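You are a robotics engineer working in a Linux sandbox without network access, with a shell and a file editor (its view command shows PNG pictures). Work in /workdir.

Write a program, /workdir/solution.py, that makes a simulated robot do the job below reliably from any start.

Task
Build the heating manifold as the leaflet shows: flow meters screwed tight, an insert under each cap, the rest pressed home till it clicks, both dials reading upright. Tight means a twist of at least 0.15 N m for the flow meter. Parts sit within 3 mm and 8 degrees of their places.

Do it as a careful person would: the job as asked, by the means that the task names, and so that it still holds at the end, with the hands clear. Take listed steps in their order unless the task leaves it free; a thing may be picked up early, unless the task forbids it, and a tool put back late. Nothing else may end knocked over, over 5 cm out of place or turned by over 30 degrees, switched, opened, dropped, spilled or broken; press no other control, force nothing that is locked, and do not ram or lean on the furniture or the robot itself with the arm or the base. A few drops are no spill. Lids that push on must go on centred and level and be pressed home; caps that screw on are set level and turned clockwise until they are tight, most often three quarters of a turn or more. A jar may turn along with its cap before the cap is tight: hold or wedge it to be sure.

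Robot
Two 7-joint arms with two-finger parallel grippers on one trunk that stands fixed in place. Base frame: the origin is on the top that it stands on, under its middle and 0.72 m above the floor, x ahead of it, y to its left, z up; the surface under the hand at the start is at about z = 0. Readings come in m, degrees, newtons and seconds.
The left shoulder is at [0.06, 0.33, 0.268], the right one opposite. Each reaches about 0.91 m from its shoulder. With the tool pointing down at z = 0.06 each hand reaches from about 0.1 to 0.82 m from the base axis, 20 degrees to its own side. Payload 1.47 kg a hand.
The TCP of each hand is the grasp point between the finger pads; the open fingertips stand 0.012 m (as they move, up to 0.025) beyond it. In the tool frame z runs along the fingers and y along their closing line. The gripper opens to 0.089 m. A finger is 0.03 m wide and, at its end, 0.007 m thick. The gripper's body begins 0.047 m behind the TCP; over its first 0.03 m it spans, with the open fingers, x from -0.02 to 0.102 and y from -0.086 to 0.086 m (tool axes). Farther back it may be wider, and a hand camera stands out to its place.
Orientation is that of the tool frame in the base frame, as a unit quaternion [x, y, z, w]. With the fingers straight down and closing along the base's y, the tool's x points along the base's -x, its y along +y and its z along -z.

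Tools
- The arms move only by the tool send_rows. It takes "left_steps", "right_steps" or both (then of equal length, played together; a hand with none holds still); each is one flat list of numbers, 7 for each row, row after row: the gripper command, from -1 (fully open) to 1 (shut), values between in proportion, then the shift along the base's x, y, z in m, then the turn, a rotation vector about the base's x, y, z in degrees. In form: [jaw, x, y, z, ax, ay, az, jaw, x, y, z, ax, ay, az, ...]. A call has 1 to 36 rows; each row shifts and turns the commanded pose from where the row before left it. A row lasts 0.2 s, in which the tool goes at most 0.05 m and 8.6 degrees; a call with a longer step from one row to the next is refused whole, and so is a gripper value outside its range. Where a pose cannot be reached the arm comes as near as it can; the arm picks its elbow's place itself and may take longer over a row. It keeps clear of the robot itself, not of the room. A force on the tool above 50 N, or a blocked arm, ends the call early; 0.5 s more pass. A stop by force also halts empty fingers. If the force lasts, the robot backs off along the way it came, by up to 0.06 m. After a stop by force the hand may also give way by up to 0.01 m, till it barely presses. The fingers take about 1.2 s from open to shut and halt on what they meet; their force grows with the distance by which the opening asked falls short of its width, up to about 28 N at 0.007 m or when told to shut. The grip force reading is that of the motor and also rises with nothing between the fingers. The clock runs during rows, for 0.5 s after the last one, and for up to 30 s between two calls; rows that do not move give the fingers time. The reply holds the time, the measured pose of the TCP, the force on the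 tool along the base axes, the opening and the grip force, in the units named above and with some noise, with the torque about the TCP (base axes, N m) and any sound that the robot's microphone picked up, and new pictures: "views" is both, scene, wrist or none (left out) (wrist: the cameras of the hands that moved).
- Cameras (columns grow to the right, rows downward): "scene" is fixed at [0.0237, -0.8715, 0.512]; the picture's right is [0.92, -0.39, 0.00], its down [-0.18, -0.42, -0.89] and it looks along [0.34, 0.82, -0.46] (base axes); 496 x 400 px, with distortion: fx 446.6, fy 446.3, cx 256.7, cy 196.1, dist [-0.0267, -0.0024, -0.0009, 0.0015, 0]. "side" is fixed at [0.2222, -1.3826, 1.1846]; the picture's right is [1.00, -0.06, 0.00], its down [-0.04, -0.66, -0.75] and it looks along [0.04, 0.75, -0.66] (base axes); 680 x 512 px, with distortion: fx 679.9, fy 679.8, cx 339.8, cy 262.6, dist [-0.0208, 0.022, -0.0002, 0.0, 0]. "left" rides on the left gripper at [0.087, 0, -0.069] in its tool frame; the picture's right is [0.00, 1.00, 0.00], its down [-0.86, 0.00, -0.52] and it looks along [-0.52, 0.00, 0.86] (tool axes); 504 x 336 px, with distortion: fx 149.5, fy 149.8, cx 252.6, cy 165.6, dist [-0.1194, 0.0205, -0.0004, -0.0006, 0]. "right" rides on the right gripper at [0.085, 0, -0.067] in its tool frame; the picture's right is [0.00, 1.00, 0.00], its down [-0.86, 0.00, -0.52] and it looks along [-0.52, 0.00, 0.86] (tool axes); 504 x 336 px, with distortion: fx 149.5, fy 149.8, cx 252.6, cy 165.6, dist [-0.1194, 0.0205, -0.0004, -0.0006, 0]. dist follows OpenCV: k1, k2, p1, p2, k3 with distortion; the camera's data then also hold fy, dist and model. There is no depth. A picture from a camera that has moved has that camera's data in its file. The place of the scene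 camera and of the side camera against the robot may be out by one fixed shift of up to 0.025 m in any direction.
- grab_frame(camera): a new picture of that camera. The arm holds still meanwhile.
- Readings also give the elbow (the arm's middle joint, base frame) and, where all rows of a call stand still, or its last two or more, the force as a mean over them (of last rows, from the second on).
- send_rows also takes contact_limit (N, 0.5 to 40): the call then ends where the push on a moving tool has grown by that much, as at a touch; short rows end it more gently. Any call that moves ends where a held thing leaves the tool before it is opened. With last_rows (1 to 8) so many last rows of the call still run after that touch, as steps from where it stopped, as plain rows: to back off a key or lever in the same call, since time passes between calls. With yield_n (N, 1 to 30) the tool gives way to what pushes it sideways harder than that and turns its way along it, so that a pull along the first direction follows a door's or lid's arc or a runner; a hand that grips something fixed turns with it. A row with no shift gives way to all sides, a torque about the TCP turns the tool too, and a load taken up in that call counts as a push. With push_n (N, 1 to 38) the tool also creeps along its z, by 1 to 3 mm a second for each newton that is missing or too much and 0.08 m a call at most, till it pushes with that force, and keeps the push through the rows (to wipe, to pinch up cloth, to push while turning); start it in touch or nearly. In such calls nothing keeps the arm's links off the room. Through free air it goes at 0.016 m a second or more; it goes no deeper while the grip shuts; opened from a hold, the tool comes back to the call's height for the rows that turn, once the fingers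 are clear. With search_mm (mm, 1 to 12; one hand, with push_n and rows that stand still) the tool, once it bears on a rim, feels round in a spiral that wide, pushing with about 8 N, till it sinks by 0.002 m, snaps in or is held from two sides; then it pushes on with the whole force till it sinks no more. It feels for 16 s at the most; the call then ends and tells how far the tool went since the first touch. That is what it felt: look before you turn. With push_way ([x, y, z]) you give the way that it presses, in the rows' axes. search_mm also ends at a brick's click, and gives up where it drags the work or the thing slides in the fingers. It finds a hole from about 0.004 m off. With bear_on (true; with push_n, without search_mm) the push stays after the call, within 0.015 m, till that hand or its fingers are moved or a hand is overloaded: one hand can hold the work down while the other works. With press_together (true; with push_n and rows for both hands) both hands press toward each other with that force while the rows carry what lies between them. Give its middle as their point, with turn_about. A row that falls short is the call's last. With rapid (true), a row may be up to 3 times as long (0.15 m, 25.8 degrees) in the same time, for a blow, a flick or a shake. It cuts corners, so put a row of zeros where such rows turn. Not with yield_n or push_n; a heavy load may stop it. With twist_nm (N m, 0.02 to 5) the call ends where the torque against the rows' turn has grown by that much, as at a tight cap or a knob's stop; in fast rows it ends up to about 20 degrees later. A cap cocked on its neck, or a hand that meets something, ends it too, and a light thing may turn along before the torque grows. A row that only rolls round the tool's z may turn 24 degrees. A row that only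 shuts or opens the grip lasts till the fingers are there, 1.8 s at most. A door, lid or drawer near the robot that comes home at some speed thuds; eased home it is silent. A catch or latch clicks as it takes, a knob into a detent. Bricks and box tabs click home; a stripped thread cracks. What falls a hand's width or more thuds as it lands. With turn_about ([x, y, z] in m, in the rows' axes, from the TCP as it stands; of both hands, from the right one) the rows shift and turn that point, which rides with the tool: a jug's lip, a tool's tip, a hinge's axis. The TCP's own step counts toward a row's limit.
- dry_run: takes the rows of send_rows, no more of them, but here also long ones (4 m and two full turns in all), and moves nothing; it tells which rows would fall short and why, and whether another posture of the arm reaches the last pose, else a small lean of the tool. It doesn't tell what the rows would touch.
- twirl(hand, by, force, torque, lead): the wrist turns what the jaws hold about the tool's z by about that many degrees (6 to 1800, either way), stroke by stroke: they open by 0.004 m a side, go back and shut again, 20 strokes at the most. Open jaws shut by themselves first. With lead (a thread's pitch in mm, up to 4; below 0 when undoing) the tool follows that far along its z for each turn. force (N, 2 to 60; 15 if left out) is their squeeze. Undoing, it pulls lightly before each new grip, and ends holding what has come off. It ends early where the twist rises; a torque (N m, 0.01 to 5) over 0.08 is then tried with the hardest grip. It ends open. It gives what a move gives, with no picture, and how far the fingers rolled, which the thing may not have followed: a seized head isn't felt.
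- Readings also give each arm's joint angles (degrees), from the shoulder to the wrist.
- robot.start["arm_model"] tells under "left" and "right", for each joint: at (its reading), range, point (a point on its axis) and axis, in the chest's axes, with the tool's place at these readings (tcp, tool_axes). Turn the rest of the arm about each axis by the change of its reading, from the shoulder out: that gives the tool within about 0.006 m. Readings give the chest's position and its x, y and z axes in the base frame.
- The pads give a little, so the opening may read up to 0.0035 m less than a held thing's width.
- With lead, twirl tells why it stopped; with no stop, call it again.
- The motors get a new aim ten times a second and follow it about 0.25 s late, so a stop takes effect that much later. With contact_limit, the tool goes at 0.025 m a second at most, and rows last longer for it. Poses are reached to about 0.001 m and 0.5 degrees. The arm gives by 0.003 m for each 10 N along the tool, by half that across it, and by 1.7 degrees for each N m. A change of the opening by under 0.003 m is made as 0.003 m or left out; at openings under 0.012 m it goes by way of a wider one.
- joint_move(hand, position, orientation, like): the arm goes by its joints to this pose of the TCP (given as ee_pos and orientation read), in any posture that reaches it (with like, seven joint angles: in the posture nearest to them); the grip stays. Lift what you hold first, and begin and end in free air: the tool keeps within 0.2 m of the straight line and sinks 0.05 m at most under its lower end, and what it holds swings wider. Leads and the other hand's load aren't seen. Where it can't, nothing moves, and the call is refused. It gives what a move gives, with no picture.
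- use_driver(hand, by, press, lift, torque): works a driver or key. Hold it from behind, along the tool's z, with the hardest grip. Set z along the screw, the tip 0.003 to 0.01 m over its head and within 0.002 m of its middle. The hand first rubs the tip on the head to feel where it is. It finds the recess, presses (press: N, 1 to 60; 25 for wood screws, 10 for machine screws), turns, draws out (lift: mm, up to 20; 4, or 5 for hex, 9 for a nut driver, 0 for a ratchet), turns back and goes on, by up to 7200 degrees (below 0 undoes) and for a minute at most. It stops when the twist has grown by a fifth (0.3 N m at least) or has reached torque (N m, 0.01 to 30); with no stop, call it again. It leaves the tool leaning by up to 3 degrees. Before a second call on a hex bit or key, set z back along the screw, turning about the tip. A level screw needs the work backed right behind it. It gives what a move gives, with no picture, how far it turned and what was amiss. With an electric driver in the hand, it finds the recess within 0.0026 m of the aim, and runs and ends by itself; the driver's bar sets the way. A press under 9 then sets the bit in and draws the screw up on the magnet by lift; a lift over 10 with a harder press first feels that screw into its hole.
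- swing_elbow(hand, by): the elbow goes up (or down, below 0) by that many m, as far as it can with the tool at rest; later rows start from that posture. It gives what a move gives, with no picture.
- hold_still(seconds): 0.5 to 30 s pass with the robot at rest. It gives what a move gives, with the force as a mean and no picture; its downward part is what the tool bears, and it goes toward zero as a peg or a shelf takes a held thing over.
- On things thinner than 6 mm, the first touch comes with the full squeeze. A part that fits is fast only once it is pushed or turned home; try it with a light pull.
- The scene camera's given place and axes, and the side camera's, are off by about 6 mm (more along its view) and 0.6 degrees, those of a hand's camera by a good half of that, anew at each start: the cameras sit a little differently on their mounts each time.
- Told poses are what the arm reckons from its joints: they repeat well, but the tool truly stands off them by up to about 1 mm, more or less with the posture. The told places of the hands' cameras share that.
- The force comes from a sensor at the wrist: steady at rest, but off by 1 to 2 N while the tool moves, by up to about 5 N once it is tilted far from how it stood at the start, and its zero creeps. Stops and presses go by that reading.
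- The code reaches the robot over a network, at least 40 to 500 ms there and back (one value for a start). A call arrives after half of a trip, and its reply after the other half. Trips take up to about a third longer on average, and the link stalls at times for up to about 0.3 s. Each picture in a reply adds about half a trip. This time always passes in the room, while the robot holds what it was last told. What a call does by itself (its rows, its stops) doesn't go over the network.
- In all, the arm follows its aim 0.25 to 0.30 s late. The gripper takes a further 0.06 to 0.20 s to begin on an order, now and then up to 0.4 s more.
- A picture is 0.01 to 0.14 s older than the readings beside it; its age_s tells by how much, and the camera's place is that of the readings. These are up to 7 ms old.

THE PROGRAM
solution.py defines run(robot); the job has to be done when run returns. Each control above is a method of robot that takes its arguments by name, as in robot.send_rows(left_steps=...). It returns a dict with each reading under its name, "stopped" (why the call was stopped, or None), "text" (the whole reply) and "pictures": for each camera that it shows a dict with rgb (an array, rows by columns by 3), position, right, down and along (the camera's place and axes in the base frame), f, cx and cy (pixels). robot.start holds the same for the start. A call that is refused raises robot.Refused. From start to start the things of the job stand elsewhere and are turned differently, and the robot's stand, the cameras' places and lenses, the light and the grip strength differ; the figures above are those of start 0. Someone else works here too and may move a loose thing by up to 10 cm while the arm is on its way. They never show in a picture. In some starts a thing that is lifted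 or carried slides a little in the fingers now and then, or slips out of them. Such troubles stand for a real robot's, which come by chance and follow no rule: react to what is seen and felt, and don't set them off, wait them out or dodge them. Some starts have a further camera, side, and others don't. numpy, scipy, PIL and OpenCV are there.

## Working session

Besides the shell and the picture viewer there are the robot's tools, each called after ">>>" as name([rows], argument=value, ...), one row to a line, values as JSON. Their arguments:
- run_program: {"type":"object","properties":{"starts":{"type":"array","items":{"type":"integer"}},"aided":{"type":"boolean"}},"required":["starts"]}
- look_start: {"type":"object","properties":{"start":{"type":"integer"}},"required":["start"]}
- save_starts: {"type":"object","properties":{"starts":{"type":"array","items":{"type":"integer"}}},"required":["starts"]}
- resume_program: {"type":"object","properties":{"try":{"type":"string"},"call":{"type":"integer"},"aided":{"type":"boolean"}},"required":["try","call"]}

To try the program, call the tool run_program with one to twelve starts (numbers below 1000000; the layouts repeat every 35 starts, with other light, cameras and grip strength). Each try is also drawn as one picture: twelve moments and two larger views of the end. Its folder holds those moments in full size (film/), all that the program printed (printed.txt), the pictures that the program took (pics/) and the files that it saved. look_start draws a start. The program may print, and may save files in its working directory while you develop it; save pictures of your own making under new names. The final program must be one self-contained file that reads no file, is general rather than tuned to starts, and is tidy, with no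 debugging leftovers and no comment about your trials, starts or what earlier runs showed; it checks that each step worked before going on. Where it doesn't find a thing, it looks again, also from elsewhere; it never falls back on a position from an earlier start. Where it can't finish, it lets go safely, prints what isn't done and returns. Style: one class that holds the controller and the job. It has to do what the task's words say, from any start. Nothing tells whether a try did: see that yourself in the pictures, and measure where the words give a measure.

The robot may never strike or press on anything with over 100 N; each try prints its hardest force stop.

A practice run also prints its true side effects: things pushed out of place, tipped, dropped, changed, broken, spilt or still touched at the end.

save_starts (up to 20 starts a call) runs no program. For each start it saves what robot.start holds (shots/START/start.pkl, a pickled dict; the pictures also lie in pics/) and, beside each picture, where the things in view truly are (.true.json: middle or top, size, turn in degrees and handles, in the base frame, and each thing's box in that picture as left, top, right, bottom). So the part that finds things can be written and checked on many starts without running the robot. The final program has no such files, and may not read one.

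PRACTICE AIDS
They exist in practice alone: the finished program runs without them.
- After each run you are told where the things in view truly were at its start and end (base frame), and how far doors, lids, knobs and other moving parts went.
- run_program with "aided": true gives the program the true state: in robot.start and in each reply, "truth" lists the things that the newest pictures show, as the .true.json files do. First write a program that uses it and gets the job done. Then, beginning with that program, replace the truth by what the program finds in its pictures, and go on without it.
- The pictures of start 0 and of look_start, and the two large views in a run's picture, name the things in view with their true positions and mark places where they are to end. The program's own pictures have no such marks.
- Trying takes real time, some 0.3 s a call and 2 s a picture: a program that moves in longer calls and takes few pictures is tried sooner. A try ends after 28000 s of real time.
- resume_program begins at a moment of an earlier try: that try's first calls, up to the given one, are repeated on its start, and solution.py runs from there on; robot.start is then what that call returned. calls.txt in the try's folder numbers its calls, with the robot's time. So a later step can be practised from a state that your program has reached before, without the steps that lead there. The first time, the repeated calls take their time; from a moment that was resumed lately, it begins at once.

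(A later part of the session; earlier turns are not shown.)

```bash
cd /workdir/src; cat c_see.py d_fit.py e_find.py
```

```text
    # ---------------------------------------------------------------- cameras

    def make_view(self, hand, picture):
        """A hand camera's picture, balanced on the gripper's grey body, with its camera's data."""
        rgb = picture['rgb'].astype(np.float32)
        grey = np.median(rgb[-30:-5, 190:320].reshape(-1, 3), axis=0)
        gain = grey.mean() / grey
        rgb = np.minimum(rgb * gain, 255 * gain.min())
        view = Record(hand=hand, rgb=cv2.GaussianBlur(rgb, (0, 0), 0.6), tool=self.tool(hand), width=self.opening(hand),
                      position=np.array(picture['position'], float),
                      axes=np.array([picture[key] for key in ('right', 'down', 'along')], float),
                      focal=np.array([picture['f'], picture.get('fy', picture['f'])]),
                      centre=np.array([picture['cx'], picture['cy']]), dist=np.array(picture['dist'], float))
        view.free = self.finger_mask(view)
        return view

    def take_view(self, hand):
        reply = self.robot.grab_frame(camera=hand)
        self.truth = reply.get('truth')  #D
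        self.log('view', hand)  #D
        return self.make_view(hand, reply['pictures'][hand])

    def camera(self, view):
        """The true place and axes of a view's camera."""
        error = self.mount[view.hand]
        return view.position + error[:3] @ view.axes, cv2.Rodrigues(error[3:])[0] @ view.axes

    def project(self, view, points):
        origin, axes = self.camera(view)
        seen = (np.asarray(points) - origin) @ axes.T
        depth = np.maximum(seen[..., 2], 0.2 * np.linalg.norm(seen, axis=-1))
        x, y = seen[..., 0] / depth, seen[..., 1] / depth
        k1, k2, p1, p2, k3 = view.dist
        r2 = x * x + y * y
        gain = 1 + r2 * (k1 + r2 * (k2 + r2 * k3))
        bent = [x * gain + 2 * p1 * x * y + p2 * (r2 + 2 * x * x), y * gain + p1 * (r2 + 2 * y * y) + 2 * p2 * x * y]
        return np.stack(bent, -1) * view.focal + view.centre

    def sample(self, view, image, points):
        """An image's values where these points of the room show in it; zero outside."""
        at = self.project(view, points).astype(np.float32)
        return cv2.remap(image, at[..., 0], at[..., 1], cv2.INTER_LINEAR)

    @staticmethod
    def plane(xs, ys, z):
        return np.stack(np.meshgrid(xs, ys, [z], indexing='ij'), -1)[:, :, 0]

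    @staticmethod
    def bench_mask(view):
        red, green, blue = cv2.split(cv2.GaussianBlur(view.rgb, (0, 0), 1.0))
        mask = ((green > 1.06 * np.maximum(red, blue)) & (green > 25)).astype(np.float32)
        return cv2.morphologyEx(mask, cv2.MORPH_OPEN, np.ones((5, 5), np.uint8)) * view.free

    def note_bench(self, view):
        """Adds the green bench that a view shows to the map; the wall and the leaflet stand where it ends."""
        self.bench |= self.sample(view, self.bench_mask(view), self.plane(self.bench_x, self.bench_y, 0)) > 0.5
        self.left_edge = self.bench_y[self.bench.sum(0) > 15].max(initial=0.47)
        around = self.plane(np.arange(-18, 19) * BENCH_CELL, np.arange(-46, 47) * BENCH_CELL, 0)
        within = (self.bench_x > 0.4) & (self.bench_x < 0.65)
        astray = 0 if self.manifold is None else 2 * np.maximum(np.abs(self.bench_y - self.manifold[1, 3]) - 0.1, 0)
        best = 0.3
        for yaw in range(-16, 17, 2):
            x, y, _ = np.moveaxis(around @ self.turn(2, yaw), -1, 0)
            front, behind = ((np.abs(y) < LEAFLET_HALF) & (np.abs(x - middle) < 0.015) for middle in (-0.015, 0.015))
            score = cv2.filter2D(self.bench.astype(np.float32), -1, front / front.sum() - 2 * behind / behind.sum())
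            score = score[within] - astray
            i, j = np.unravel_index(score.argmax(), score.shape)
            if score[i, j] > best:
                best, self.leaflet = score[i, j], self.pose(self.bench_x[within][i], self.bench_y[j], 0, yaw)

    def spot_manifold(self, views):
        """The rough pose of the manifold: where the two rows of brass ports show best."""
        cell = 0.003
        xs, ys = np.arange(0.1, 0.6, cell), np.arange(-0.6, 0.7, cell)
        radius = np.hypot(*np.mgrid[-10:11, -10:11]) * cell
        inner, outer = radius < 0.014, (radius > 0.018) & (radius < 0.026)
        kernel = (inner / inner.sum() - outer / outer.sum()).astype(np.float32)
        spots = 0
        for view in views:
            red, green, blue = cv2.split(view.rgb)
            brass = np.clip((np.minimum(red, 1.3 * green) - blue) / (view.rgb.max(2) + 15), 0, 1)
            brass[FREE_ROWS:] = 0
            spots = np.maximum(spots, cv2.filter2D(self.sample(view, brass, self.plane(xs, ys, 0.07)), -1, kernel))
        best, pose = 0, None
        for yaw in range(-15, 16):
            shifts = self.apply(self.pose(yaw=yaw), [(x, y, 0) for x in (-BAR, BAR) for y in PORTS]) / cell
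            score = np.mean([cv2.warpAffine(spots, np.float32([[1, 0, -dy], [0, 1, -dx]]), spots.shape[::-1])
                             for dx, dy, _ in shifts], axis=0)
            i, j = np.unravel_index(score.argmax(), score.shape)
            if score[i, j] > best:
                best, pose = score[i, j], self.pose(xs[i], ys[j], 0, yaw)
        return pose

    def viewpoints(self, hand, spot, height):
        """Poses and postures from which a hand's camera looks down on a spot, the handiest first."""
        room, tool = self.room(hand), self.carried_balls(hand)
        found = []
        for yaw in range(0, 360, 30):
            point = spot[:2] + 0.02 * self.turn(2, yaw)[:2, 0]
            point[0] = np.clip(point[0], 0.18, 0.45)
            for side, nearest, farthest in ((-MIRROR[hand], 0.22, 2), (MIRROR[hand], 0.28, 0.62)):
                base = SHOULDER[:2] * (1, side)
                reach = np.linalg.norm(point - base)
                point = base + (point - base) * np.clip(reach, nearest, farthest) / reach
            pose = self.pose(*point, height, yaw, 180)
            joints, cost = self.postures(hand, pose)
            if not len(joints):
                continue
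            joints = joints[cost.argmin()]
            behind = (spot[:2] - point) @ pose[:2, 0]
            off = np.linalg.norm(spot[:2] - point) + 2 * max(-0.04 - behind, 0)
            if self.clearance(hand, joints, room, tool)[0] > 0.025:
                effort = cost.min() + 0.1 * np.linalg.norm(joints - self.joints(hand))
                found.append(Record(pose=pose, joints=joints, yaw=yaw, off=off, cost=effort + 400 * off))
        return sorted(found, key=lambda option: option.cost)

    def look_at(self, hand, spot, height=0.2, unlike=()):
        """A view of a spot from above, turned away from the given earlier views."""
        self.take_over(hand)
        options = self.viewpoints(hand, np.asarray(spot), height)
        for option in options:
            apart = [abs((option.yaw - self.yaw(view.tool) + 180) % 360 - 180) for view in unlike]
            option.cost += 2 * max(90 - min(apart, default=90), 0)
        for option in sorted(options, key=lambda option: option.cost)[:4]:
            if self.travel(hand, option.joints, option.pose):
                return self.take_view(hand)
        return None

    # ---------------------------------------------------------------- fitting outlines

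    def finger_mask(self, view):
        """The pixels that the gripper leaves free."""
        free = np.ones(view.rgb.shape[:2], np.uint8)
        points = self.tool_balls(view.width)[:FINGER_BALLS, :3]
        for side in (-1, 1):
            finger = points[side * points[:, 1] > 0]
            for piece in (finger[finger[:, 2] > -0.02], finger[finger[:, 2] < -0.01]):
                at = self.project(view, self.apply(view.tool, piece))
                cv2.fillConvexPoly(free, cv2.convexHull(at.round().astype(np.int32)), 0)
        free[FREE_ROWS:] = free[:3] = 0
        free[:, :20] = free[:, -20:] = 0
        return cv2.erode(free, np.ones((5, 5), np.uint8))

    def in_sight(self, view, points, cover):
        """Which points show in a view: clear of the gripper, and not behind the given columns."""
        column, row = self.project(view, points).round().astype(int).T
        clear = view.free[np.clip(row, 0, view.free.shape[0] - 1), np.clip(column, 0, view.free.shape[1] - 1)] > 0
        if cover is None or not len(points):
            return clear
        rays = self.camera(view)[0] - points
        rays /= np.linalg.norm(rays, axis=1, keepdims=True)
        along = points[:, None] + rays[:, None] * np.arange(0.006, 0.13, 0.008)[:, None]
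        near = cover[np.linalg.norm(cover[:, :2] - points[0, :2], axis=1) < 0.15 + cover[:, 3:5].max(1)]
        return clear & np.all(self.column_gaps(near, along.reshape(-1, 3)).reshape(len(points), -1) > 0.001, axis=1)

    def outline(self, view, shape, pose, cover=None):
        """Points on the visible outline of each coloured piece, with their pixels and outward directions."""
        origin = self.camera(view)[0]
        hulls = []
        for piece in shape:
            points = self.apply(pose, piece.points)
            at = self.project(view, points)
            corners = cv2.convexHull(at.astype(np.float32), returnPoints=False).ravel()
            side = np.roll(at[corners], -1, 0) - at[corners]
            length = np.linalg.norm(side, axis=1) + 1e-9
            hulls.append(Record(colour=piece.colour, points=piece.points[corners], at=at[corners], length=length,
                                out=side[:, ::-1] * (1, -1) / length[:, None], far=np.linalg.norm(points.mean(0) - origin)))
        found = []
        for hull in hulls:
            if hull.colour is None:
                continue
            run = np.r_[0, np.cumsum(hull.length)]
            steps = np.linspace(0, run[-1], int(np.clip(run[-1] / 2, 12, 60)), endpoint=False) + 0.3
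            k = np.minimum(np.searchsorted(run, steps, 'right') - 1, len(hull.length) - 1)
            share = ((steps - run[k]) / hull.length[k])[:, None]
            points = hull.points[k] * (1 - share) + np.roll(hull.points, -1, 0)[k] * share
            at = self.project(view, self.apply(pose, points))
            keep = self.in_sight(view, self.apply(pose, points), cover)
            for other in hulls:
                if keep.any() and other is not hull and (other.colour == hull.colour or other.far < hull.far):
                    keep &= ((at[:, None] - other.at) * other.out).sum(2).max(1) > 0.7
            if keep.any():
                found.append((hull.colour, points[keep], at[keep], hull.out[k][keep]))
        return found

    def edges(self, view, shape, pose, reach, cover):
        """For each outline point, the colour's edge next to it. Rows: the point, the edge, its direction, its weight."""
        steps = np.arange(-reach - 1, reach + 1.01, 0.5)
        rows = [np.zeros((0, 8))]
        for colour, points, at, out in self.outline(view, shape, pose, cover):
            line = (at[:, None] + out[:, None] * steps[:, None]).astype(np.float32)
            rgb = cv2.remap(view.rgb, line[..., 0], line[..., 1], cv2.INTER_LINEAR, borderMode=cv2.BORDER_REPLICATE)
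            level = rgb.max(2) + 15
            by_hue = colour == 'gilt' or reach > 2 and colour in ('brass', 'red', 'blue')
            value = rgb @ TINT[colour] - 1.5 * (colour == 'grey') * np.ptp(rgb, axis=2)
            value *= 100 / (level if by_hue else level.mean(1, keepdims=True))
            fall = value[:, :-4] - value[:, 4:]
            k = np.clip(fall.argmax(1), 1, fall.shape[1] - 2)
            before, peak, after = (fall[np.arange(len(k)), k + d] for d in (-1, 0, 1))
            shift = steps[k + 2] + 0.25 * np.clip((after - before) / (2 * peak - before - after + 1e-6), -1, 1)
            weight = (peak >= np.maximum(before, after)) * (peak > 5) * np.clip(peak / 15, 0, 1)
            rows.append(np.c_[points, at + out * shift[:, None], out, weight])
        return np.concatenate(rows)

    def fit(self, views, shape, pose_of, spread, cover=None, reaches=(4, 3, 2, 1.5, 1.5), trust=0.3):
        """Fits the numbers that pose_of takes, each from zero, to the views.

        Returns them, the share of the outline that lies on an edge, and the count of outline points.
        """
        def misfit(numbers):
            pose = pose_of(numbers)
            return np.concatenate([((self.project(view, self.apply(pose, rows[:, :3])) - rows[:, 3:5]) * rows[:, 5:7]).sum(1)
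                                   for view, rows in zip(views, found)])

        scaled = np.zeros(len(spread))
        for reach in reaches:
            found = [self.edges(view, shape, pose_of(scaled * spread), reach, cover) for view in views]
            weight = np.concatenate(found)[:, 7]
            for _ in range(3):
                off = misfit(scaled * spread)
                slopes = np.array([misfit((scaled + 0.01 * unit) * spread) - off for unit in np.eye(len(spread))]) / 0.01
                weighted = slopes * weight ** 2 / (1 + (3 * off / reach) ** 2)
                scaled -= np.linalg.solve(weighted @ slopes.T + trust * np.eye(len(spread)), weighted @ off + trust * scaled)
        on_edge = (np.abs(misfit(scaled * spread)) < 1.0) & (weight > 0)
        return scaled * spread, on_edge.sum() / max(len(on_edge), 1), len(on_edge)

    def calibrate(self, views):
        """Fits the manifold's pose and the cameras' mounts together, to views of the empty ports; gives the fit's share."""
        rough = self.manifold

        def pose_of(numbers):
            self.mount = {'right': numbers[3:9], 'left': numbers[9:]}
            return rough @ self.pose(*numbers[:2], 0, numbers[2])

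        spread = np.r_[0.01, 0.01, 2.0, np.tile([0.003, 0.003, 0.006, 0.007, 0.007, 0.007], 2)]
        numbers, share, count = self.fit(views, self.brass_shape(), pose_of, spread, None, (9, 7, 5, 3, 2, 1.5, 1.5), 10)
        self.manifold = pose_of(numbers)
        self.log('calibrated', share, count, self.manifold[:2, 3], self.yaw(self.manifold), self.mount)  #D
        return share

    # ---------------------------------------------------------------- finding the parts

    @staticmethod
    def colour_maps(view):
        """For each colour, how surely each free pixel has it."""
        red, green, blue = cv2.split(view.rgb)
        level = view.rgb.max(2) + 5
        hue = {colour: view.rgb @ np.float32(TINT[colour]) / level for colour in ('red', 'blue', 'gilt')}
        maps = {'red': np.minimum(hue['red'] / 0.15 + 0.2, (blue / (green + 5) - 0.65) / 0.1),
                'blue': (hue['blue'] - 0.12) / 0.2,
                'gilt': np.minimum((hue['gilt'] - 0.17) / 0.12, (red - 0.95 * green) / level / 0.05),
                'white': 1.4 - 10 * np.ptp(view.rgb, axis=2) / level,
                'wood': np.minimum((red - 1.08 * green) / level / 0.05, (green - 1.06 * blue) / level / 0.05)}
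        return {colour: np.clip(value, 0, 1) * view.free for colour, value in maps.items()}

    @staticmethod
    def ring_mean(image, inner, outer):
        """The mean of a map of the bench over a ring around each of its cells."""
        span = int(outer / CELL) + 1
        radius = np.hypot(*np.mgrid[-span:span + 1, -span:span + 1]) * CELL
        kernel = ((radius >= inner) & (radius <= outer)).astype(np.float32)
        return cv2.filter2D(image, -1, kernel / kernel.sum())

    def note_blocks(self, view, wood, window):
        """Brings the map of the wooden blocks up to date: wood shows both at their top's height and at their foot's."""
        planes = [self.plane(self.cells_x, self.cells_y[window], z) for z in (0, BLOCK_TOP)]
        bench, cells = self.bench_mask(view), self.wood[:, window]
        cells[np.min([self.sample(view, wood, plane) for plane in planes], axis=0) > 0.5] = 1
        cells[np.max([self.sample(view, bench, plane) for plane in planes], axis=0) > 0.5] = 0
        solid = cv2.morphologyEx(self.wood, cv2.MORPH_OPEN, np.ones((3, 3), np.uint8))
        solid = cv2.morphologyEx(solid, cv2.MORPH_CLOSE, np.ones((7, 7), np.uint8))
        self.blocks = []
        for contour in cv2.findContours(solid, cv2.RETR_EXTERNAL, cv2.CHAIN_APPROX_SIMPLE)[0]:
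            (i, j), (a, b), yaw = cv2.minAreaRect(np.ascontiguousarray(contour[:, 0, ::-1]))
            if min(a, b) * CELL > 0.04 and cv2.contourArea(contour) * CELL ** 2 > 0.002:
                self.blocks.append((self.cells_x[0] + i * CELL, self.cells_y[0] + j * CELL, yaw,
                                    (a + 2) * CELL / 2, (b + 2) * CELL / 2, 0, BLOCK_TOP))

    def guesses(self, view, maps, xs, ys):
        """Places where a part may stand, from the colours at the height of its top."""
        def level(colour, z):
            return self.sample(view, maps[colour], self.plane(xs, ys, z))

        mean = self.ring_mean
        gilt, vent, face = level('gilt', 0.033), level('white', 0.058), level('white', 0.04)
        scores = {('cap', 'blue'): mean(level('blue', 0.016), 0, 0.019),
                  ('flow meter', 'red'): mean(level('red', 0.041), 0, 0.015),
                  ('valve insert', None): 1.5 * (mean(gilt, 0, 0.011) - mean(gilt, 0.016, 0.022)),
                  ('air vent', None): mean(vent, 0, 0.016) - 0.5 * mean(vent, 0.022, 0.028)}
        for colour in ('red', 'blue'):
            scores['handle', colour] = 2 * mean(level(colour, 0.012), 0, 0.016)
            scores['thermometer', colour] = np.minimum(mean(face, 0, 0.017), 8 * mean(level(colour, 0.038), 0.016, 0.023))
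        for (kind, colour), score in scores.items():
            score = cv2.GaussianBlur(score, (0, 0), 1.5)
            peaks = np.argwhere((score > 0.25) & (score == cv2.dilate(score, np.ones((13, 13), np.uint8))))
            for i, j in peaks[np.argsort(-score[tuple(peaks.T)])][:12]:
                yaw = 0
                if kind == 'handle':
                    around = np.arange(-0.03, 0.0301, CELL)
                    patch = self.sample(view, maps[colour], self.plane(xs[i] + around, ys[j] + around, 0.014))
                    moments = cv2.moments(patch * (np.hypot(around, around[:, None]) < 0.03))
                    yaw = -np.degrees(np.arctan2(2 * moments['mu11'], moments['mu20'] - moments['mu02'])) / 2
                yield kind, colour, self.pose(xs[i], ys[j], KINDS[kind].rest, yaw)

    def cover(self, without=None):
        """The columns that may hide something from a camera."""
        columns = BASES + self.columns(self.steel_shape() + self.brass_shape(), self.manifold)
        for part in self.parts:
            if part.fitted and part is not without:
                columns += self.columns(part.shape, part.pose)
        return np.array(columns)

    def measure(self, view, kind, colour, guess, cover, expected=False):
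        """Fits a part that stands near a guessed pose; None where its outline isn't there."""
        shape = self.shape(kind, colour)
        spread = (0.004, 0.004, 8.0 if kind == 'handle' else 0.0)
        numbers, share, count = self.fit([view], shape, lambda n: guess @ self.pose(n[0], n[1], 0, n[2]), spread, cover)
        pose = guess @ self.pose(numbers[0], numbers[1], 0, numbers[2])
        if share < (0.56 if count > 45 else 0.66) - 0.13 * expected or count < 16 or np.hypot(*numbers[:2]) > 0.012:
            return None
        distance = np.linalg.norm(pose[:3, 3] - view.position)
        if kind == 'thermometer' and distance < 0.24:
            pose = pose @ self.pose(yaw=self.dial_turn(view, pose))
        return Record(kind=kind, colour=colour, shape=shape, pose=pose, fitted=False, share=share, count=count, view=view,
                      distance=distance, failures=[])

    def dial_turn(self, view, pose):
        """How far a dial's face is turned from the given pose, by the marks on it; zero where they don't show."""
        cell, half = 0.0005, 40
        around = np.arange(-half, half + 1) * cell
        grey = self.sample(view, view.rgb.mean(2), self.apply(pose, self.plane(around, around, 0.034)))
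        face = (np.hypot(around, around[:, None]) < 0.0145).astype(np.float32)
        paper = cv2.GaussianBlur(grey * face, (0, 0), 5) / (cv2.GaussianBlur(face, (0, 0), 5) + 1e-6)
        ink = cv2.GaussianBlur(face * (1 - grey / (paper + 1)), (0, 0), 1.5)
        angle, radius, darkness = DIAL_MARKS.T
        turns = np.arange(-180.0, 180.0)
        marks = (self.turn(2, turns[:, None] + angle)[..., :2, 0] * radius[:, None] / cell + half).astype(np.float32)
        score = np.max([cv2.remap(ink, marks[..., 1] + j, marks[..., 0] + i, cv2.INTER_LINEAR) @ darkness
                        for i, j in product(range(-4, 5), repeat=2)], axis=0)
        best = turns[score.argmax()]
        rival = score[np.abs((turns - best + 180) % 360 - 180) > 25].max()
        self.log('marks', best, score.max(), rival / score.max())  #D
        return best if score.max() > 0.3 and rival < 0.92 * score.max() else 0.0

    def find_parts(self, view):
        """The loose parts that a view shows."""
        window = np.abs(self.cells_y - view.tool[1, 3]) < 0.28
        window = slice(window.argmax(), window.argmax() + window.sum())
        maps, cover = self.colour_maps(view), self.cover()
        self.note_blocks(view, maps['wood'], window)
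        found = [self.measure(view, part.kind, part.colour, part.pose, cover, True) for part in self.loose()
                 if np.linalg.norm(part.pose[:3, 3] - view.position) < 0.35]
        known = [part.pose[:2, 3] for part in found if part and part.share > 0.8]
        for kind, colour, guess in self.guesses(view, maps, self.cells_x, self.cells_y[window]):
            foot = guess[None, :3, 3] * (1, 1, 0)
            on_block = bool(self.blocks) and self.column_gaps(np.array(self.blocks), foot).min() < 0.002
            if on_block != (KINDS[kind].rest > 0) or any(np.linalg.norm(foot[0, :2] - place) < 0.02 for place in known):
                continue
            if self.leaflet_gaps(foot)[0] > -0.015 and self.column_gaps(cover, foot + 0.04 * UP).min() > 0.002:
                found.append(self.measure(view, kind, colour, guess, cover))
        parts = []
        for part in sorted(filter(None, found), key=lambda part: -part.share * np.sqrt(part.count)):
            if all(np.linalg.norm(part.pose[:2, 3] - other.pose[:2, 3]) > 0.022 for other in parts):
                parts.append(part)
        return parts

    def loose(self, job=None):
        """The parts that lie ready, or only those for one job."""
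        return [part for part in self.parts if not part.fitted and part is not self.held
                and (job is None or (part.kind, part.colour) == (job.kind, job.colour))]

    def shown(self, view, part, cover):
        """The share of a part that nothing hides from a view."""
        return self.in_sight(view, self.part_balls(part, part.pose)[:, :3], cover).mean()

    def notice(self, view):
        """Brings the list of loose parts up to date with a view."""
        self.note_bench(view)
        found, cover = self.find_parts(view), self.cover()
        for part in self.loose():
            match = next((new for new in found if np.linalg.norm(new.pose[:2, 3] - part.pose[:2, 3]) < 0.015), None)
            if match:
                found = [new for new in found if new is not match]
                moved = np.linalg.norm(match.pose[:2, 3] - part.pose[:2, 3]) > 0.006
                if moved or match.distance < max(part.distance, 0.24):
                    vars(part).update(vars(match), failures=part.failures)
            elif np.linalg.norm(part.pose[:3, 3] - view.position) < 0.3 \
                    and self.shown(view, part, cover) > 0.9:
                self.log('gone', part.kind, part.colour, part.pose[:3, 3])  #D
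                self.forget(part)
        for part in found:  #D
            self.log('new', part.kind, part.colour, part.pose[:3, 3], round(part.share, 2), part.count)  #D
        self.parts += found

    def forget(self, part):
        self.parts = [other for other in self.parts if other is not part]
```

```bash
cd /workdir/src; cat f_job.py
```

```text
    # ---------------------------------------------------------------- planning grasps

    def grasp(self, grip, yaw, lean=0, offset=0.0):
        """The tool's pose on an upright part, with the part's axis this far along the fingers' width."""
        pose, tip = self.pose(yaw=yaw, pitch=180 + lean), self.fingertip(grip.width)
        pose[:3, 3] = -pose[:3, :3] @ (offset, 0, tip - 0.006)
        corners = self.apply(pose, [(-FINGER_HALF, 0, tip), (FINGER_HALF, 0, tip)])
        return self.shifted(pose, UP * (grip.tip - corners[:, 2].min()))

    def styles(self, grips):
        """The ways to lean and shift these grips so that the fingers still cover enough of the part, the plainest first."""
        styles = []
        for grip in grips:
            for lean, offset in product(range(-grip.lean, grip.lean + 1, 15), grip.offsets):
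                edge = self.apply(self.grasp(grip, 0, lean, offset), (offset, 0, self.fingertip(grip.width)))
                if grip.top - edge[2] > 0.0042:
                    price = 1.5 * abs(lean) + 4000 * (abs(offset) - abs(grip.offsets[0])) + 20 * grips.index(grip)
                    styles.append(Record(grip=grip, lean=lean, offset=offset, price=price))
        return sorted(styles, key=lambda style: style.price)

    def station(self, hand, pose, width, room, load, least_lift):
        """How an arm gets straight down to a pose from free air above it, and at what cost; None where it can't."""
        tool = self.tool_balls(width)
        placed = self.moved_balls(pose, tool)
        shaft = [placed[FINGER_BALLS:] + (0, 0, lift, 0.008) for lift in np.arange(0.04, 0.21 - pose[2, 3], 0.04)]
        gaps = self.gaps(room, np.concatenate([placed] + shaft)).min(0)
        if gaps.min() < 0.0005:
            return None
        crowding = ((np.maximum(0.008 - gaps, 0) / 0.001) ** 2).sum()
        hover = self.free_above(pose, np.r_[tool, load], room, least_lift)
        joints, cost = self.postures(hand, pose)
        options = []
        for flipped in (False, True):
            family = np.flatnonzero((np.abs(joints[:, 4]) > 90) == flipped)
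            if not len(family):
                continue
            best = family[cost[family].argmin()]
            above = self.posture_near(hand, hover, joints[best])
            if above is None or np.abs(above - joints[best]).max() > 45:
                continue
            balls = self.arm_balls(hand, [joints[best], above])
            gap = min(self.gaps(room, balls[:, :12], False).min(), self.gaps(room, balls[:, 12:]).min())
            if gap > 0.008:
                effort = cost[best] + 1000 * max(0.03 - gap, 0) + 0.3 * np.abs(above - joints[best]).max()
                options.append(Record(hand=hand, pose=pose, hover=hover, joints=above, width=width, cost=crowding + effort))
        return min(options, key=lambda option: option.cost, default=None)

    def free_above(self, pose, balls, room, least_lift):
        """The lowest pose straight above this one at which the gripper is well clear of everything."""
        for lift in np.arange(least_lift, 0.13, 0.01):
            if self.gaps(room, self.moved_balls(self.shifted(pose, lift * UP), balls), False)[:, :-3].min() > 0.012:
                break
        return self.shifted(pose, lift * UP)

    def place_options(self, hand, job, part, hold, grip):
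        """The stations at which a hand that holds a part like this can seat it."""
        room, turns = self.room(hand, part), ALL_ROUND
        start = self.yaw(job.seat @ np.linalg.inv(hold))
        if job.kind in KEYED:
            turns, start = (0,) if job.fitting else (0, -30, 30), 0
        poses = [job.seat @ self.pose(yaw=turn - start) @ np.linalg.inv(hold) for turn in turns]
        stations = [self.station(hand, pose, grip.width + 0.009, room, self.part_balls(part, hold), job.travel + 0.02)
                    for pose in poses]
        return [self.burden(station, job.failures) for station in stations if station]

    def burden(self, station, failures):
        """Makes a station dearer for each like one that has failed."""
        for hand, pose in failures:
            if hand == station.hand:
                station.cost += 15 + 60 * (pose[:3, 2] @ station.pose[:3, 2] > 0.99) * (pose[:3, 0] @ station.pose[:3, 0] > 0.5) \
                    + 300 * self.alike(pose, station.pose, 0.02, 10)
        return station

    def pick_options(self, hand, part, style):
        """The stations at which a hand can take a part in this style."""
        room = self.room(hand, part)
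        stand = part.pose if part.kind == 'handle' else self.pose(*part.pose[:3, 3])
        for yaw in style.grip.yaws:
            pose = stand @ self.grasp(style.grip, yaw, style.lean, style.offset)
            for spare, price in ((0.012, 0), (0.007, 60)):
                station = self.station(hand, pose, style.grip.width + spare, room, np.zeros((0, 4)), 0.055)
                if station:
                    there = self.alike(self.tool(hand), station.hover, 0.015, 8)
                    station.cost += style.price + price + 25 * (hand != self.active) + 15 * (not there) \
                        + 0.05 * np.linalg.norm(station.joints - self.joints(hand))
                    yield Record(**vars(self.burden(station, part.failures)), part=part, grip=style.grip, there=there)
                    break

    def plan_pick(self, job, parts):
        """The best grasp on one of these parts, among those that can also seat it."""
        best = None
        for style in self.styles([GRIPS[job.kind]] + BLADE_GRIPS * (job.kind == 'handle' and not job.fitting)):
            if best and style.price > best.cost - 25:
                break
            for hand in MIRROR:
                places = None
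                for part in parts:
                    if np.linalg.norm(part.pose[:2, 3] - SHOULDER[:2] * (1, MIRROR[hand])) > 0.72 + 0.004 * abs(style.lean):
                        continue
                    for plan in self.pick_options(hand, part, style):
                        if best and plan.cost > best.cost:
                            continue
                        if places is None or job.kind in KEYED:
                            places = self.place_options(hand, job, part, np.linalg.inv(plan.pose) @ part.pose, style.grip)
                        plan.cost += min((place.cost + 0.05 * np.linalg.norm(place.joints - plan.joints)
                                          for place in places), default=np.inf)
                        if plan.cost < (best.cost if best else np.inf):
                            best = plan
                            best.style = (style.grip.width, round(self.yaw(plan.pose)), style.lean, style.offset)  #D
        return best

    def way_out(self, hand, part):
        """The sideways shift after which a gripped part rises clear of the manifold."""
        columns = np.array(self.columns(self.steel_shape(), self.manifold))
        outline = self.apply(part.pose, np.concatenate([piece.points for piece in part.shape])) + 0.009 * UP
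        room, tool = self.room(hand, part), self.moved_balls(self.tool(hand), self.tool_balls(self.opening(hand)))
        best, least = np.zeros(3), min(self.gaps(room, tool).min(), 0.002) - 0.0005
        for distance in np.arange(0.002, 0.03, 0.002):
            gap = self.column_gaps(columns, outline + best).min()
            if gap > (0.002 if KINDS[part.kind].rest else 0.007):
                break
            for shift in distance * self.turn(2, ALL_ROUND)[:, :, 0]:
                wider = self.column_gaps(columns, outline + shift).min()
                if wider > gap and self.gaps(room, tool + (*shift[:2], 0.002, 0)).min() > least:
                    best, gap = shift, wider
        return best

    # ---------------------------------------------------------------- the job

    def locate(self, overviews):
        """Takes close views of the manifold that these views show; tells whether both cameras could be calibrated on it."""
        for view in overviews:
            self.note_bench(view)
        self.manifold, views = self.spot_manifold(overviews), []
        if self.manifold is None:
            return False
        for hand in MIRROR:
            own = []
            for y, height in ((-0.22, 0.2), (-0.05, 0.135), (0.05, 0.15), (0.22, 0.2)):
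                own += filter(None, [self.look_at(hand, self.apply(self.manifold, (0, y, 0)), height, own[-2:])])
            views += own
        for view in views:
            self.note_bench(view)
        if not views or self.calibrate(views) < 0.6:
            self.manifold, self.mount = None, {hand: np.zeros(6) for hand in MIRROR}
            return False
        for view in views:
            self.notice(view)
        return True

    def survey(self):
        """Finds the manifold, from other places too if the first pictures don't show it."""
        for hand in MIRROR:
            self.set_jaws(hand, FULL_OPENING)
        overviews = [self.first_views[hand] for hand in MIRROR]
        for y in (0.15, -0.15, 0.35, -0.35):
            if self.locate(overviews):
                return
            overviews = overviews[-1:] + list(filter(None, [self.look_at('left' if y > 0 else 'right', (0.3, y, 0), 0.33)]))
        raise RuntimeError('the manifold was not found')

    def search(self, job, height=0.2):
        """Looks over the bench until all the parts that this job and its like still need are found."""
        needed = sum(not other.done for other in self.jobs if (other.kind, other.colour) == (job.kind, job.colour))
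        side = 1 if job.kind in ('flow meter', 'valve insert') else -1
        for x, y in SEARCH_SPOTS:
            if len(self.loose(job)) >= needed:
                return
            self.look_around(self.apply(self.manifold, (x, side * y, 0)), height)

    def look_around(self, spot, height=0.2):
        """Looks at a spot with the hand that gets there best."""
        def awkward(hand):
            reach = np.linalg.norm(spot[:2] - SHOULDER[:2] * (1, MIRROR[hand]))
            return max(reach - 0.6, 0.2 - reach, 0) + 0.02 * (hand != self.active)

        for hand in sorted(MIRROR, key=awkward):
            view = self.look_at(hand, spot, height)
            if view:
                self.notice(view)
                return

    def holds(self, hand, grip):
        return -0.005 < self.opening(hand) - grip.width < 0.003

    def approach(self, job):
        """Brings a hand above a part for the job and measures the part from there; gives the grasp's plan."""
        plan = self.plan_pick(job, self.loose(job))
        for _ in range(5):
            if plan is None:
                return None
            hand, part = plan.hand, plan.part
            self.log('plan', hand, part.kind, part.pose[:3, 3], plan.style, round(plan.cost), plan.joints)  #D
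            self.take_over(hand)
            self.set_jaws(hand, plan.width)
            if self.travel(hand, plan.joints, plan.hover):
                view = self.take_view(hand)
                self.notice(view)
                self.check(part, 'hover')  #D
                if part.view is view:
                    width, plan = plan.width, self.plan_pick(job, [part])
                    if plan and plan.there and plan.width == width:
                        return plan
                    continue
                if part.failures:
                    self.forget(part)
            part.failures.append((hand, plan.pose))
            plan = self.plan_pick(job, self.loose(job))
        return None

    def still_there(self, hand, part):
        """Looks at a part between the open fingers: whether it is where it was, and if so, where exactly."""
        view, cover = self.take_view(hand), self.cover()
        seen = self.measure(view, part.kind, part.colour, part.pose, cover, True)
        if seen is None:
            return bool(part.failures) or self.shown(view, part, cover) < 0.6
        self.log('low', (seen.pose - part.pose)[:3, 3] @ view.tool[:3, :3] * 1000, seen.share, seen.count, self.yaw(seen.pose))  #D
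        self.check(seen, 'low')  #D
        shift = self.difference(seen.pose, part.pose)[0]
        if np.linalg.norm(shift) > 0.005:
            return False
        part.pose = self.shifted(seen.pose, shift / 2)
        return True

    def fetch(self, job):
        """Picks up a part for the job, and tells whether a hand holds it."""
        plan = self.approach(job)
        if plan is None:
            return False
        hand, part = plan.hand, plan.part
        above = self.shifted(plan.pose, UP * (self.tool(hand)[2, 3] - plan.pose[2, 3]))
        ready = self.glide(hand, [above, plan.pose], 0.005, True, contact_limit=6) and self.still_there(hand, part)
        part.failures.append((hand, plan.pose))
        if ready:
            self.set_jaws(hand, 0)
            if self.holds(hand, plan.grip):
                part.grip = plan.grip
                self.lift(hand, part)
                return True
            self.set_jaws(hand, plan.width)
        self.log('MISSED')  #D
        self.glide(hand, [above], 0.012)
        self.notice(self.take_view(hand))
        return False

    def lift(self, hand, part):
        """Raises a gripped part into free air."""
        part.hold = np.linalg.inv(self.tool(hand)) @ part.pose
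        part.hold[1, 3] = 0
        aside = self.shifted(self.tool(hand), self.way_out(hand, part) + 0.002 * UP)
        self.held = part
        self.glide(hand, [aside, self.free_above(aside, self.carried_balls(hand), self.room(hand), 0.04)], 0.012)

    def check_hold(self, hand):
        """Measures how far the part has slid down or tipped between the fingers, and how a dial has turned."""
        part, view = self.held, self.take_view(hand)
        start, across = view.tool @ part.hold, view.tool[:3, 1]
        pads = view.tool @ self.pose(z=self.fingertip(part.grip.width) - 0.006)

        def pose_of(numbers):
            tipped = pads @ self.pose(pitch=tilt + numbers[2]) @ np.linalg.inv(pads) @ start
            return self.shifted(tipped, numbers[0] * across + numbers[1] * UP)

        self.check(Record(kind=part.kind, pose=start), 'held')  #D
        best = 0.55
        for tilt in (0, -20, 20, -40, 40, -60, 60) if part.kind == 'handle' else (0,):
            spread = (0.001, 0.004, 6.0 * (part.kind == 'handle'))
            numbers, share, count = self.fit([view], part.shape, pose_of, spread, None, (6, 4, 3, 2, 1.5, 1.5))
            self.log('hold', tilt, numbers * (1000, 1000, 1), share, count)  #D
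            if share > best:
                turn = self.dial_turn(view, pose_of(numbers)) if part.kind == 'thermometer' else 0
                pose = pose_of((0, min(numbers[1], 0), numbers[2] * (abs(tilt + numbers[2]) > 4)))
                best, part.hold = share, np.linalg.inv(view.tool) @ pose @ self.pose(yaw=turn)
            if best > 0.8:
                break

    def carry(self, hand, job):
        """Brings the held part above its place; gives the station there and the tool's pose with the part seated."""
        part = self.held
        for _ in range(3):
            options = self.holds(hand, part.grip) and self.place_options(hand, job, part, part.hold, part.grip)
            if not options:
                break
            plan = min(options, key=lambda place: place.cost + 0.05 * np.linalg.norm(place.joints - self.joints(hand)))
            self.log('place', job.kind, job.seat[:3, 3], round(plan.cost), plan.joints)  #D
            job.failures.append((hand, plan.pose))
            if not self.travel(hand, plan.joints, plan.hover) or not self.holds(hand, part.grip):
                continue
            self.check_hold(hand)
            seat = job.seat
            if job.kind not in KEYED or not job.fitting:
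                seat = self.pose(*seat[:3, 3], self.yaw(self.tool(hand) @ part.hold))
            home = seat @ np.linalg.inv(part.hold)
            if self.alike(home, plan.pose, 0.02, 8):
                return plan, home
        return None, None

    def feed(self, hand, job, home):
        """Lowers the held part into its place, feeling for the hole where it meets a rim; gives how far short it stops."""
        def short():
            return self.tool(hand)[2, 3] - home[2, 3] - job.catch

        self.glide(hand, [self.shifted(home, UP * (job.catch - 0.001))], 0.002, contact_limit=4)
        if not job.travel:
            return 0
        if short() > 0.0025:
            self.rows(hand, np.zeros((2, 6)), push_n=10, search_mm=3 + len(job.failures[:4]), push_way=[0, 0, -1])
        return short()

    def press(self, hand, job, idle):
        """Presses the held part ever harder till it clicks, else tries it with a light pull; tells whether it sits."""
        if job.kind not in CLICKING:
            forces = (8,)
        else:
            forces = (12, 18, 24, 30, 36, 36)
        for force in forces:
            if not self.clicked:
                self.bear(hand, force, idle)
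        self.log('pressed', self.force(hand) - idle, self.clicked)  #D
        self.bear(hand, 0, idle)
        if self.clicked or job.kind not in CLICKING:
            return True
        self.bear(hand, -6, idle)
        fast = self.force(hand)[2] - idle[2] < -4
        self.log('PULLED', self.force(hand) - idle)  #D
        self.bear(hand, 0, idle)
        return fast

    def seat(self, hand, job, home):
        """Feeds the held part in and presses it home, with a new grip if it sticks half way; tells whether it sits."""
        grip, idle, self.clicked = self.held.grip, self.force(hand), False
        for last in (False, True):
            short = self.feed(hand, job, home)
            if not self.holds(hand, grip):
                break
            if short <= min(0.5 * (job.travel - job.catch), 0.005) and (not job.fitting or self.press(hand, job, idle)):
                return True
            if last or short + job.catch > job.travel - 0.006:
                break
            self.log('REGRIP', short)  #D
            self.set_jaws(hand, grip.width + 0.009)
            self.glide(hand, [self.shifted(home, UP * (job.catch + np.clip(short, 0, 0.003)))], 0.005, True)
            self.set_jaws(hand, 0)
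        return False

    def install(self, job):
        """Carries the held part to its place, seats it and lets go of it; tells whether all that worked."""
        hand, part = self.active, self.held
        plan, home = self.carry(hand, job)
        if plan is None:
            return False
        mouth = self.shifted(home, UP * (job.travel + 0.005))
        self.glide(hand, [self.shifted(mouth, 0.01 * UP), mouth], 0.005, True, contact_limit=6)
        if not (self.holds(hand, part.grip) and self.seat(hand, job, home)):
            self.log('NOT SEATED', (self.tool(hand) - home)[:3, 3] * 1000)  #D
            self.take_view(hand)  #D
            self.check(Record(kind=part.kind, pose=self.tool(hand) @ part.hold), 'stuck')  #D
            self.glide(hand, [self.shifted(self.tool(hand), UP * (plan.hover[2, 3] - self.tool(hand)[2, 3]))], 0.012)
            return False
        self.log('seated', (self.tool(hand) - home)[:3, 3] * 1000)  #D
        self.set_jaws(hand, plan.width)
        self.held, part.fitted, part.pose = None, job.fitting, home @ part.hold
        job.done = not (job.fitting and job.kind == 'flow meter') or self.tighten(hand, part)
        self.glide(hand, [self.free_above(self.tool(hand), self.carried_balls(hand), self.room(hand), 0.055)])
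        seen = self.measure(self.take_view(hand), part.kind, part.colour, part.pose, self.cover(part), True)  #D
        self.log('fitted', seen and ((seen.pose - part.pose)[:3, 3] * 1000, round(seen.share, 2), seen.count, round(self.yaw(seen.pose), 1)))  #D
        self.check(part, 'fitted')  #D
        return True

    def tighten(self, hand, part):
        """Screws in the flow meter between the open fingers, and tells whether it came tight."""
        stand = self.pose(*part.pose[:3, 3] + KINDS[part.kind].catch * UP)
        self.glide(hand, [stand @ self.grasp(part.grip, self.yaw(self.tool(hand)))], 0.005, True)
        turned, tight = 0, False
        for _ in range(4):
            reply = self.call('twirl', hand=hand, by=1800, torque=TIGHT, lead=THREAD_PITCH)
            self.jaw[hand] = 1 - 2 * self.opening(hand) / FULL_OPENING
            turned += reply.get('fingers rolled', 0)
            tight = 'twist' in str(reply['stopped']) and turned > 0.8 * THREAD_TURN
            if tight or turned > 1.8 * THREAD_TURN:
                break
        self.log('TIGHT' if tight else 'NOT TIGHT', turned)  #D
        return tight

    @staticmethod
    def laying_job(part, seat):
        """A job that only sets a part down, on the bench or in the hole of its block."""
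        rest = KINDS[part.kind].rest
        return Record(kind=part.kind, colour=part.colour, seat=seat, travel=BLOCK_TOP - rest if rest else 0, catch=0,
                      failures=[], fitting=False, done=False)

    def free_spots(self, part):
        """Jobs that lay a part on a free piece of the bench, the handiest first."""
        spots = self.plane(np.arange(-0.1, 0.09, 0.02), np.arange(-0.5, 0.5, 0.02), 0).reshape(-1, 3)
        spots = self.apply(self.manifold, spots)
        gaps = self.column_gaps(np.r_[self.room(self.active, part).columns, BASES], spots).min(1)
        gaps = np.min([gaps, self.leaflet_gaps(spots), self.left_edge - spots[:, 1] - 0.05], axis=0)
        merit = np.minimum(gaps, 0.07) - 0.1 * np.linalg.norm(spots - part.pose[:3, 3], axis=1)
        for _ in range(3):
            spot = spots[merit.argmax()]
            merit[np.linalg.norm(spots - spot, axis=1) < 0.1] = -1
            yield self.laying_job(part, self.pose(*spot))

    def put_down(self):
        """Sets the held part back where it was taken, or else on a free spot."""
        part = self.held
        self.log('PUT DOWN', part.kind)  #D
        for job in [self.laying_job(part, part.pose), *self.free_spots(part)]:
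            if not self.still_held() or self.install(job):
                return

    def still_held(self):
        """Whether a part is in the hand; one that has slipped out is looked for below the hand."""
        if self.held and not self.holds(self.active, self.held.grip):
            self.log('LOST', self.held.kind)  #D
            self.take_view(self.active)  #D
            self.log('TRUTH', [(t['name'], t['centre'], t['tilt']) for t in self.truth or [] if self.held.kind in t['name']])  #D
            self.forget(self.held)
            self.held = None
            self.look_around(self.tool(self.active)[:3, 3] * (1, 1, 0))
        return self.held is not None

    def room_when_fitted(self, job):
        """The parts as they will stand when a job's turn has come."""
        earlier = self.jobs[:next(i for i, other in enumerate(self.jobs) if other is job)]
        return [part for part in self.loose() if part.kind == job.kind] + [
            Record(kind=other.kind, colour=other.colour, shape=self.shape(other.kind, other.colour), pose=other.seat, fitted=True)
            for other in earlier]

    def make_room(self, job):
        """Lays a job's part aside where the parts fitted before it would hem it in."""
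        self.search(job)
        present, self.parts = self.parts, self.room_when_fitted(job)
        plan = self.plan_pick(job, self.loose(job))
        self.parts = present
        cost = plan.cost if plan else np.inf
        if not self.loose(job) or cost < HEMMED_IN:
            return
        for aside in self.free_spots(self.loose(job)[0]):
            plan = self.plan_pick(aside, self.loose(job))
            self.log('ASIDE', job.colour, cost, plan and plan.cost)  #D
            if plan and plan.cost < min(cost - 30, 2 * HEMMED_IN) and self.carry_out(aside, 3):
                for part in self.loose(job):
                    part.failures.clear()
                return

    def carry_out(self, job, tries=6):
        """Fetches a part and seats it, trying anew after a miss; tells whether it has been set in its place."""
        for attempt in range(tries):
            self.search(job, (0.2, 0.16, 0.26)[attempt % 3])
            if not self.loose(job) and attempt > 1:
                break
            if not self.fetch(job):
                continue
            for _ in range(2):
                if self.still_held() and self.install(job):
                    return True
            if self.still_held():
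                self.put_down()
            if self.still_held():
                raise RuntimeError(f'there is no place to put the {job.kind} down')
        return False

    def build(self):
        """Does the jobs in the leaflet's order, and then tries once more those that are left."""
        self.survey()
        for job in self.jobs:
            job.seat = self.manifold @ job.seat
        for job in 2 * self.jobs:
            if job.placed or job.after and not job.after.done:
                continue
            for later in self.jobs:
                if later.kind == 'handle' and not later.placed and (job is later or job is self.jobs[0] or job is self.jobs[12]):
                    self.make_room(later)
            self.log('JOB', job.kind, job.colour)  #D
            job.placed = self.carry_out(job)

    def run(self):
        try:
            self.build()
        except (RuntimeError, self.robot.Refused) as trouble:
            print('Stopped:', trouble)
            if self.held:
                self.put_down()
        if self.active and not self.travel(self.active, PARKED):
            self.glide(self.active, [self.shifted(self.tool(self.active), 0.05 * UP)], contact_limit=6)
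        for job in self.jobs:
            if not job.done:
                print('Not done:', job.name)
```

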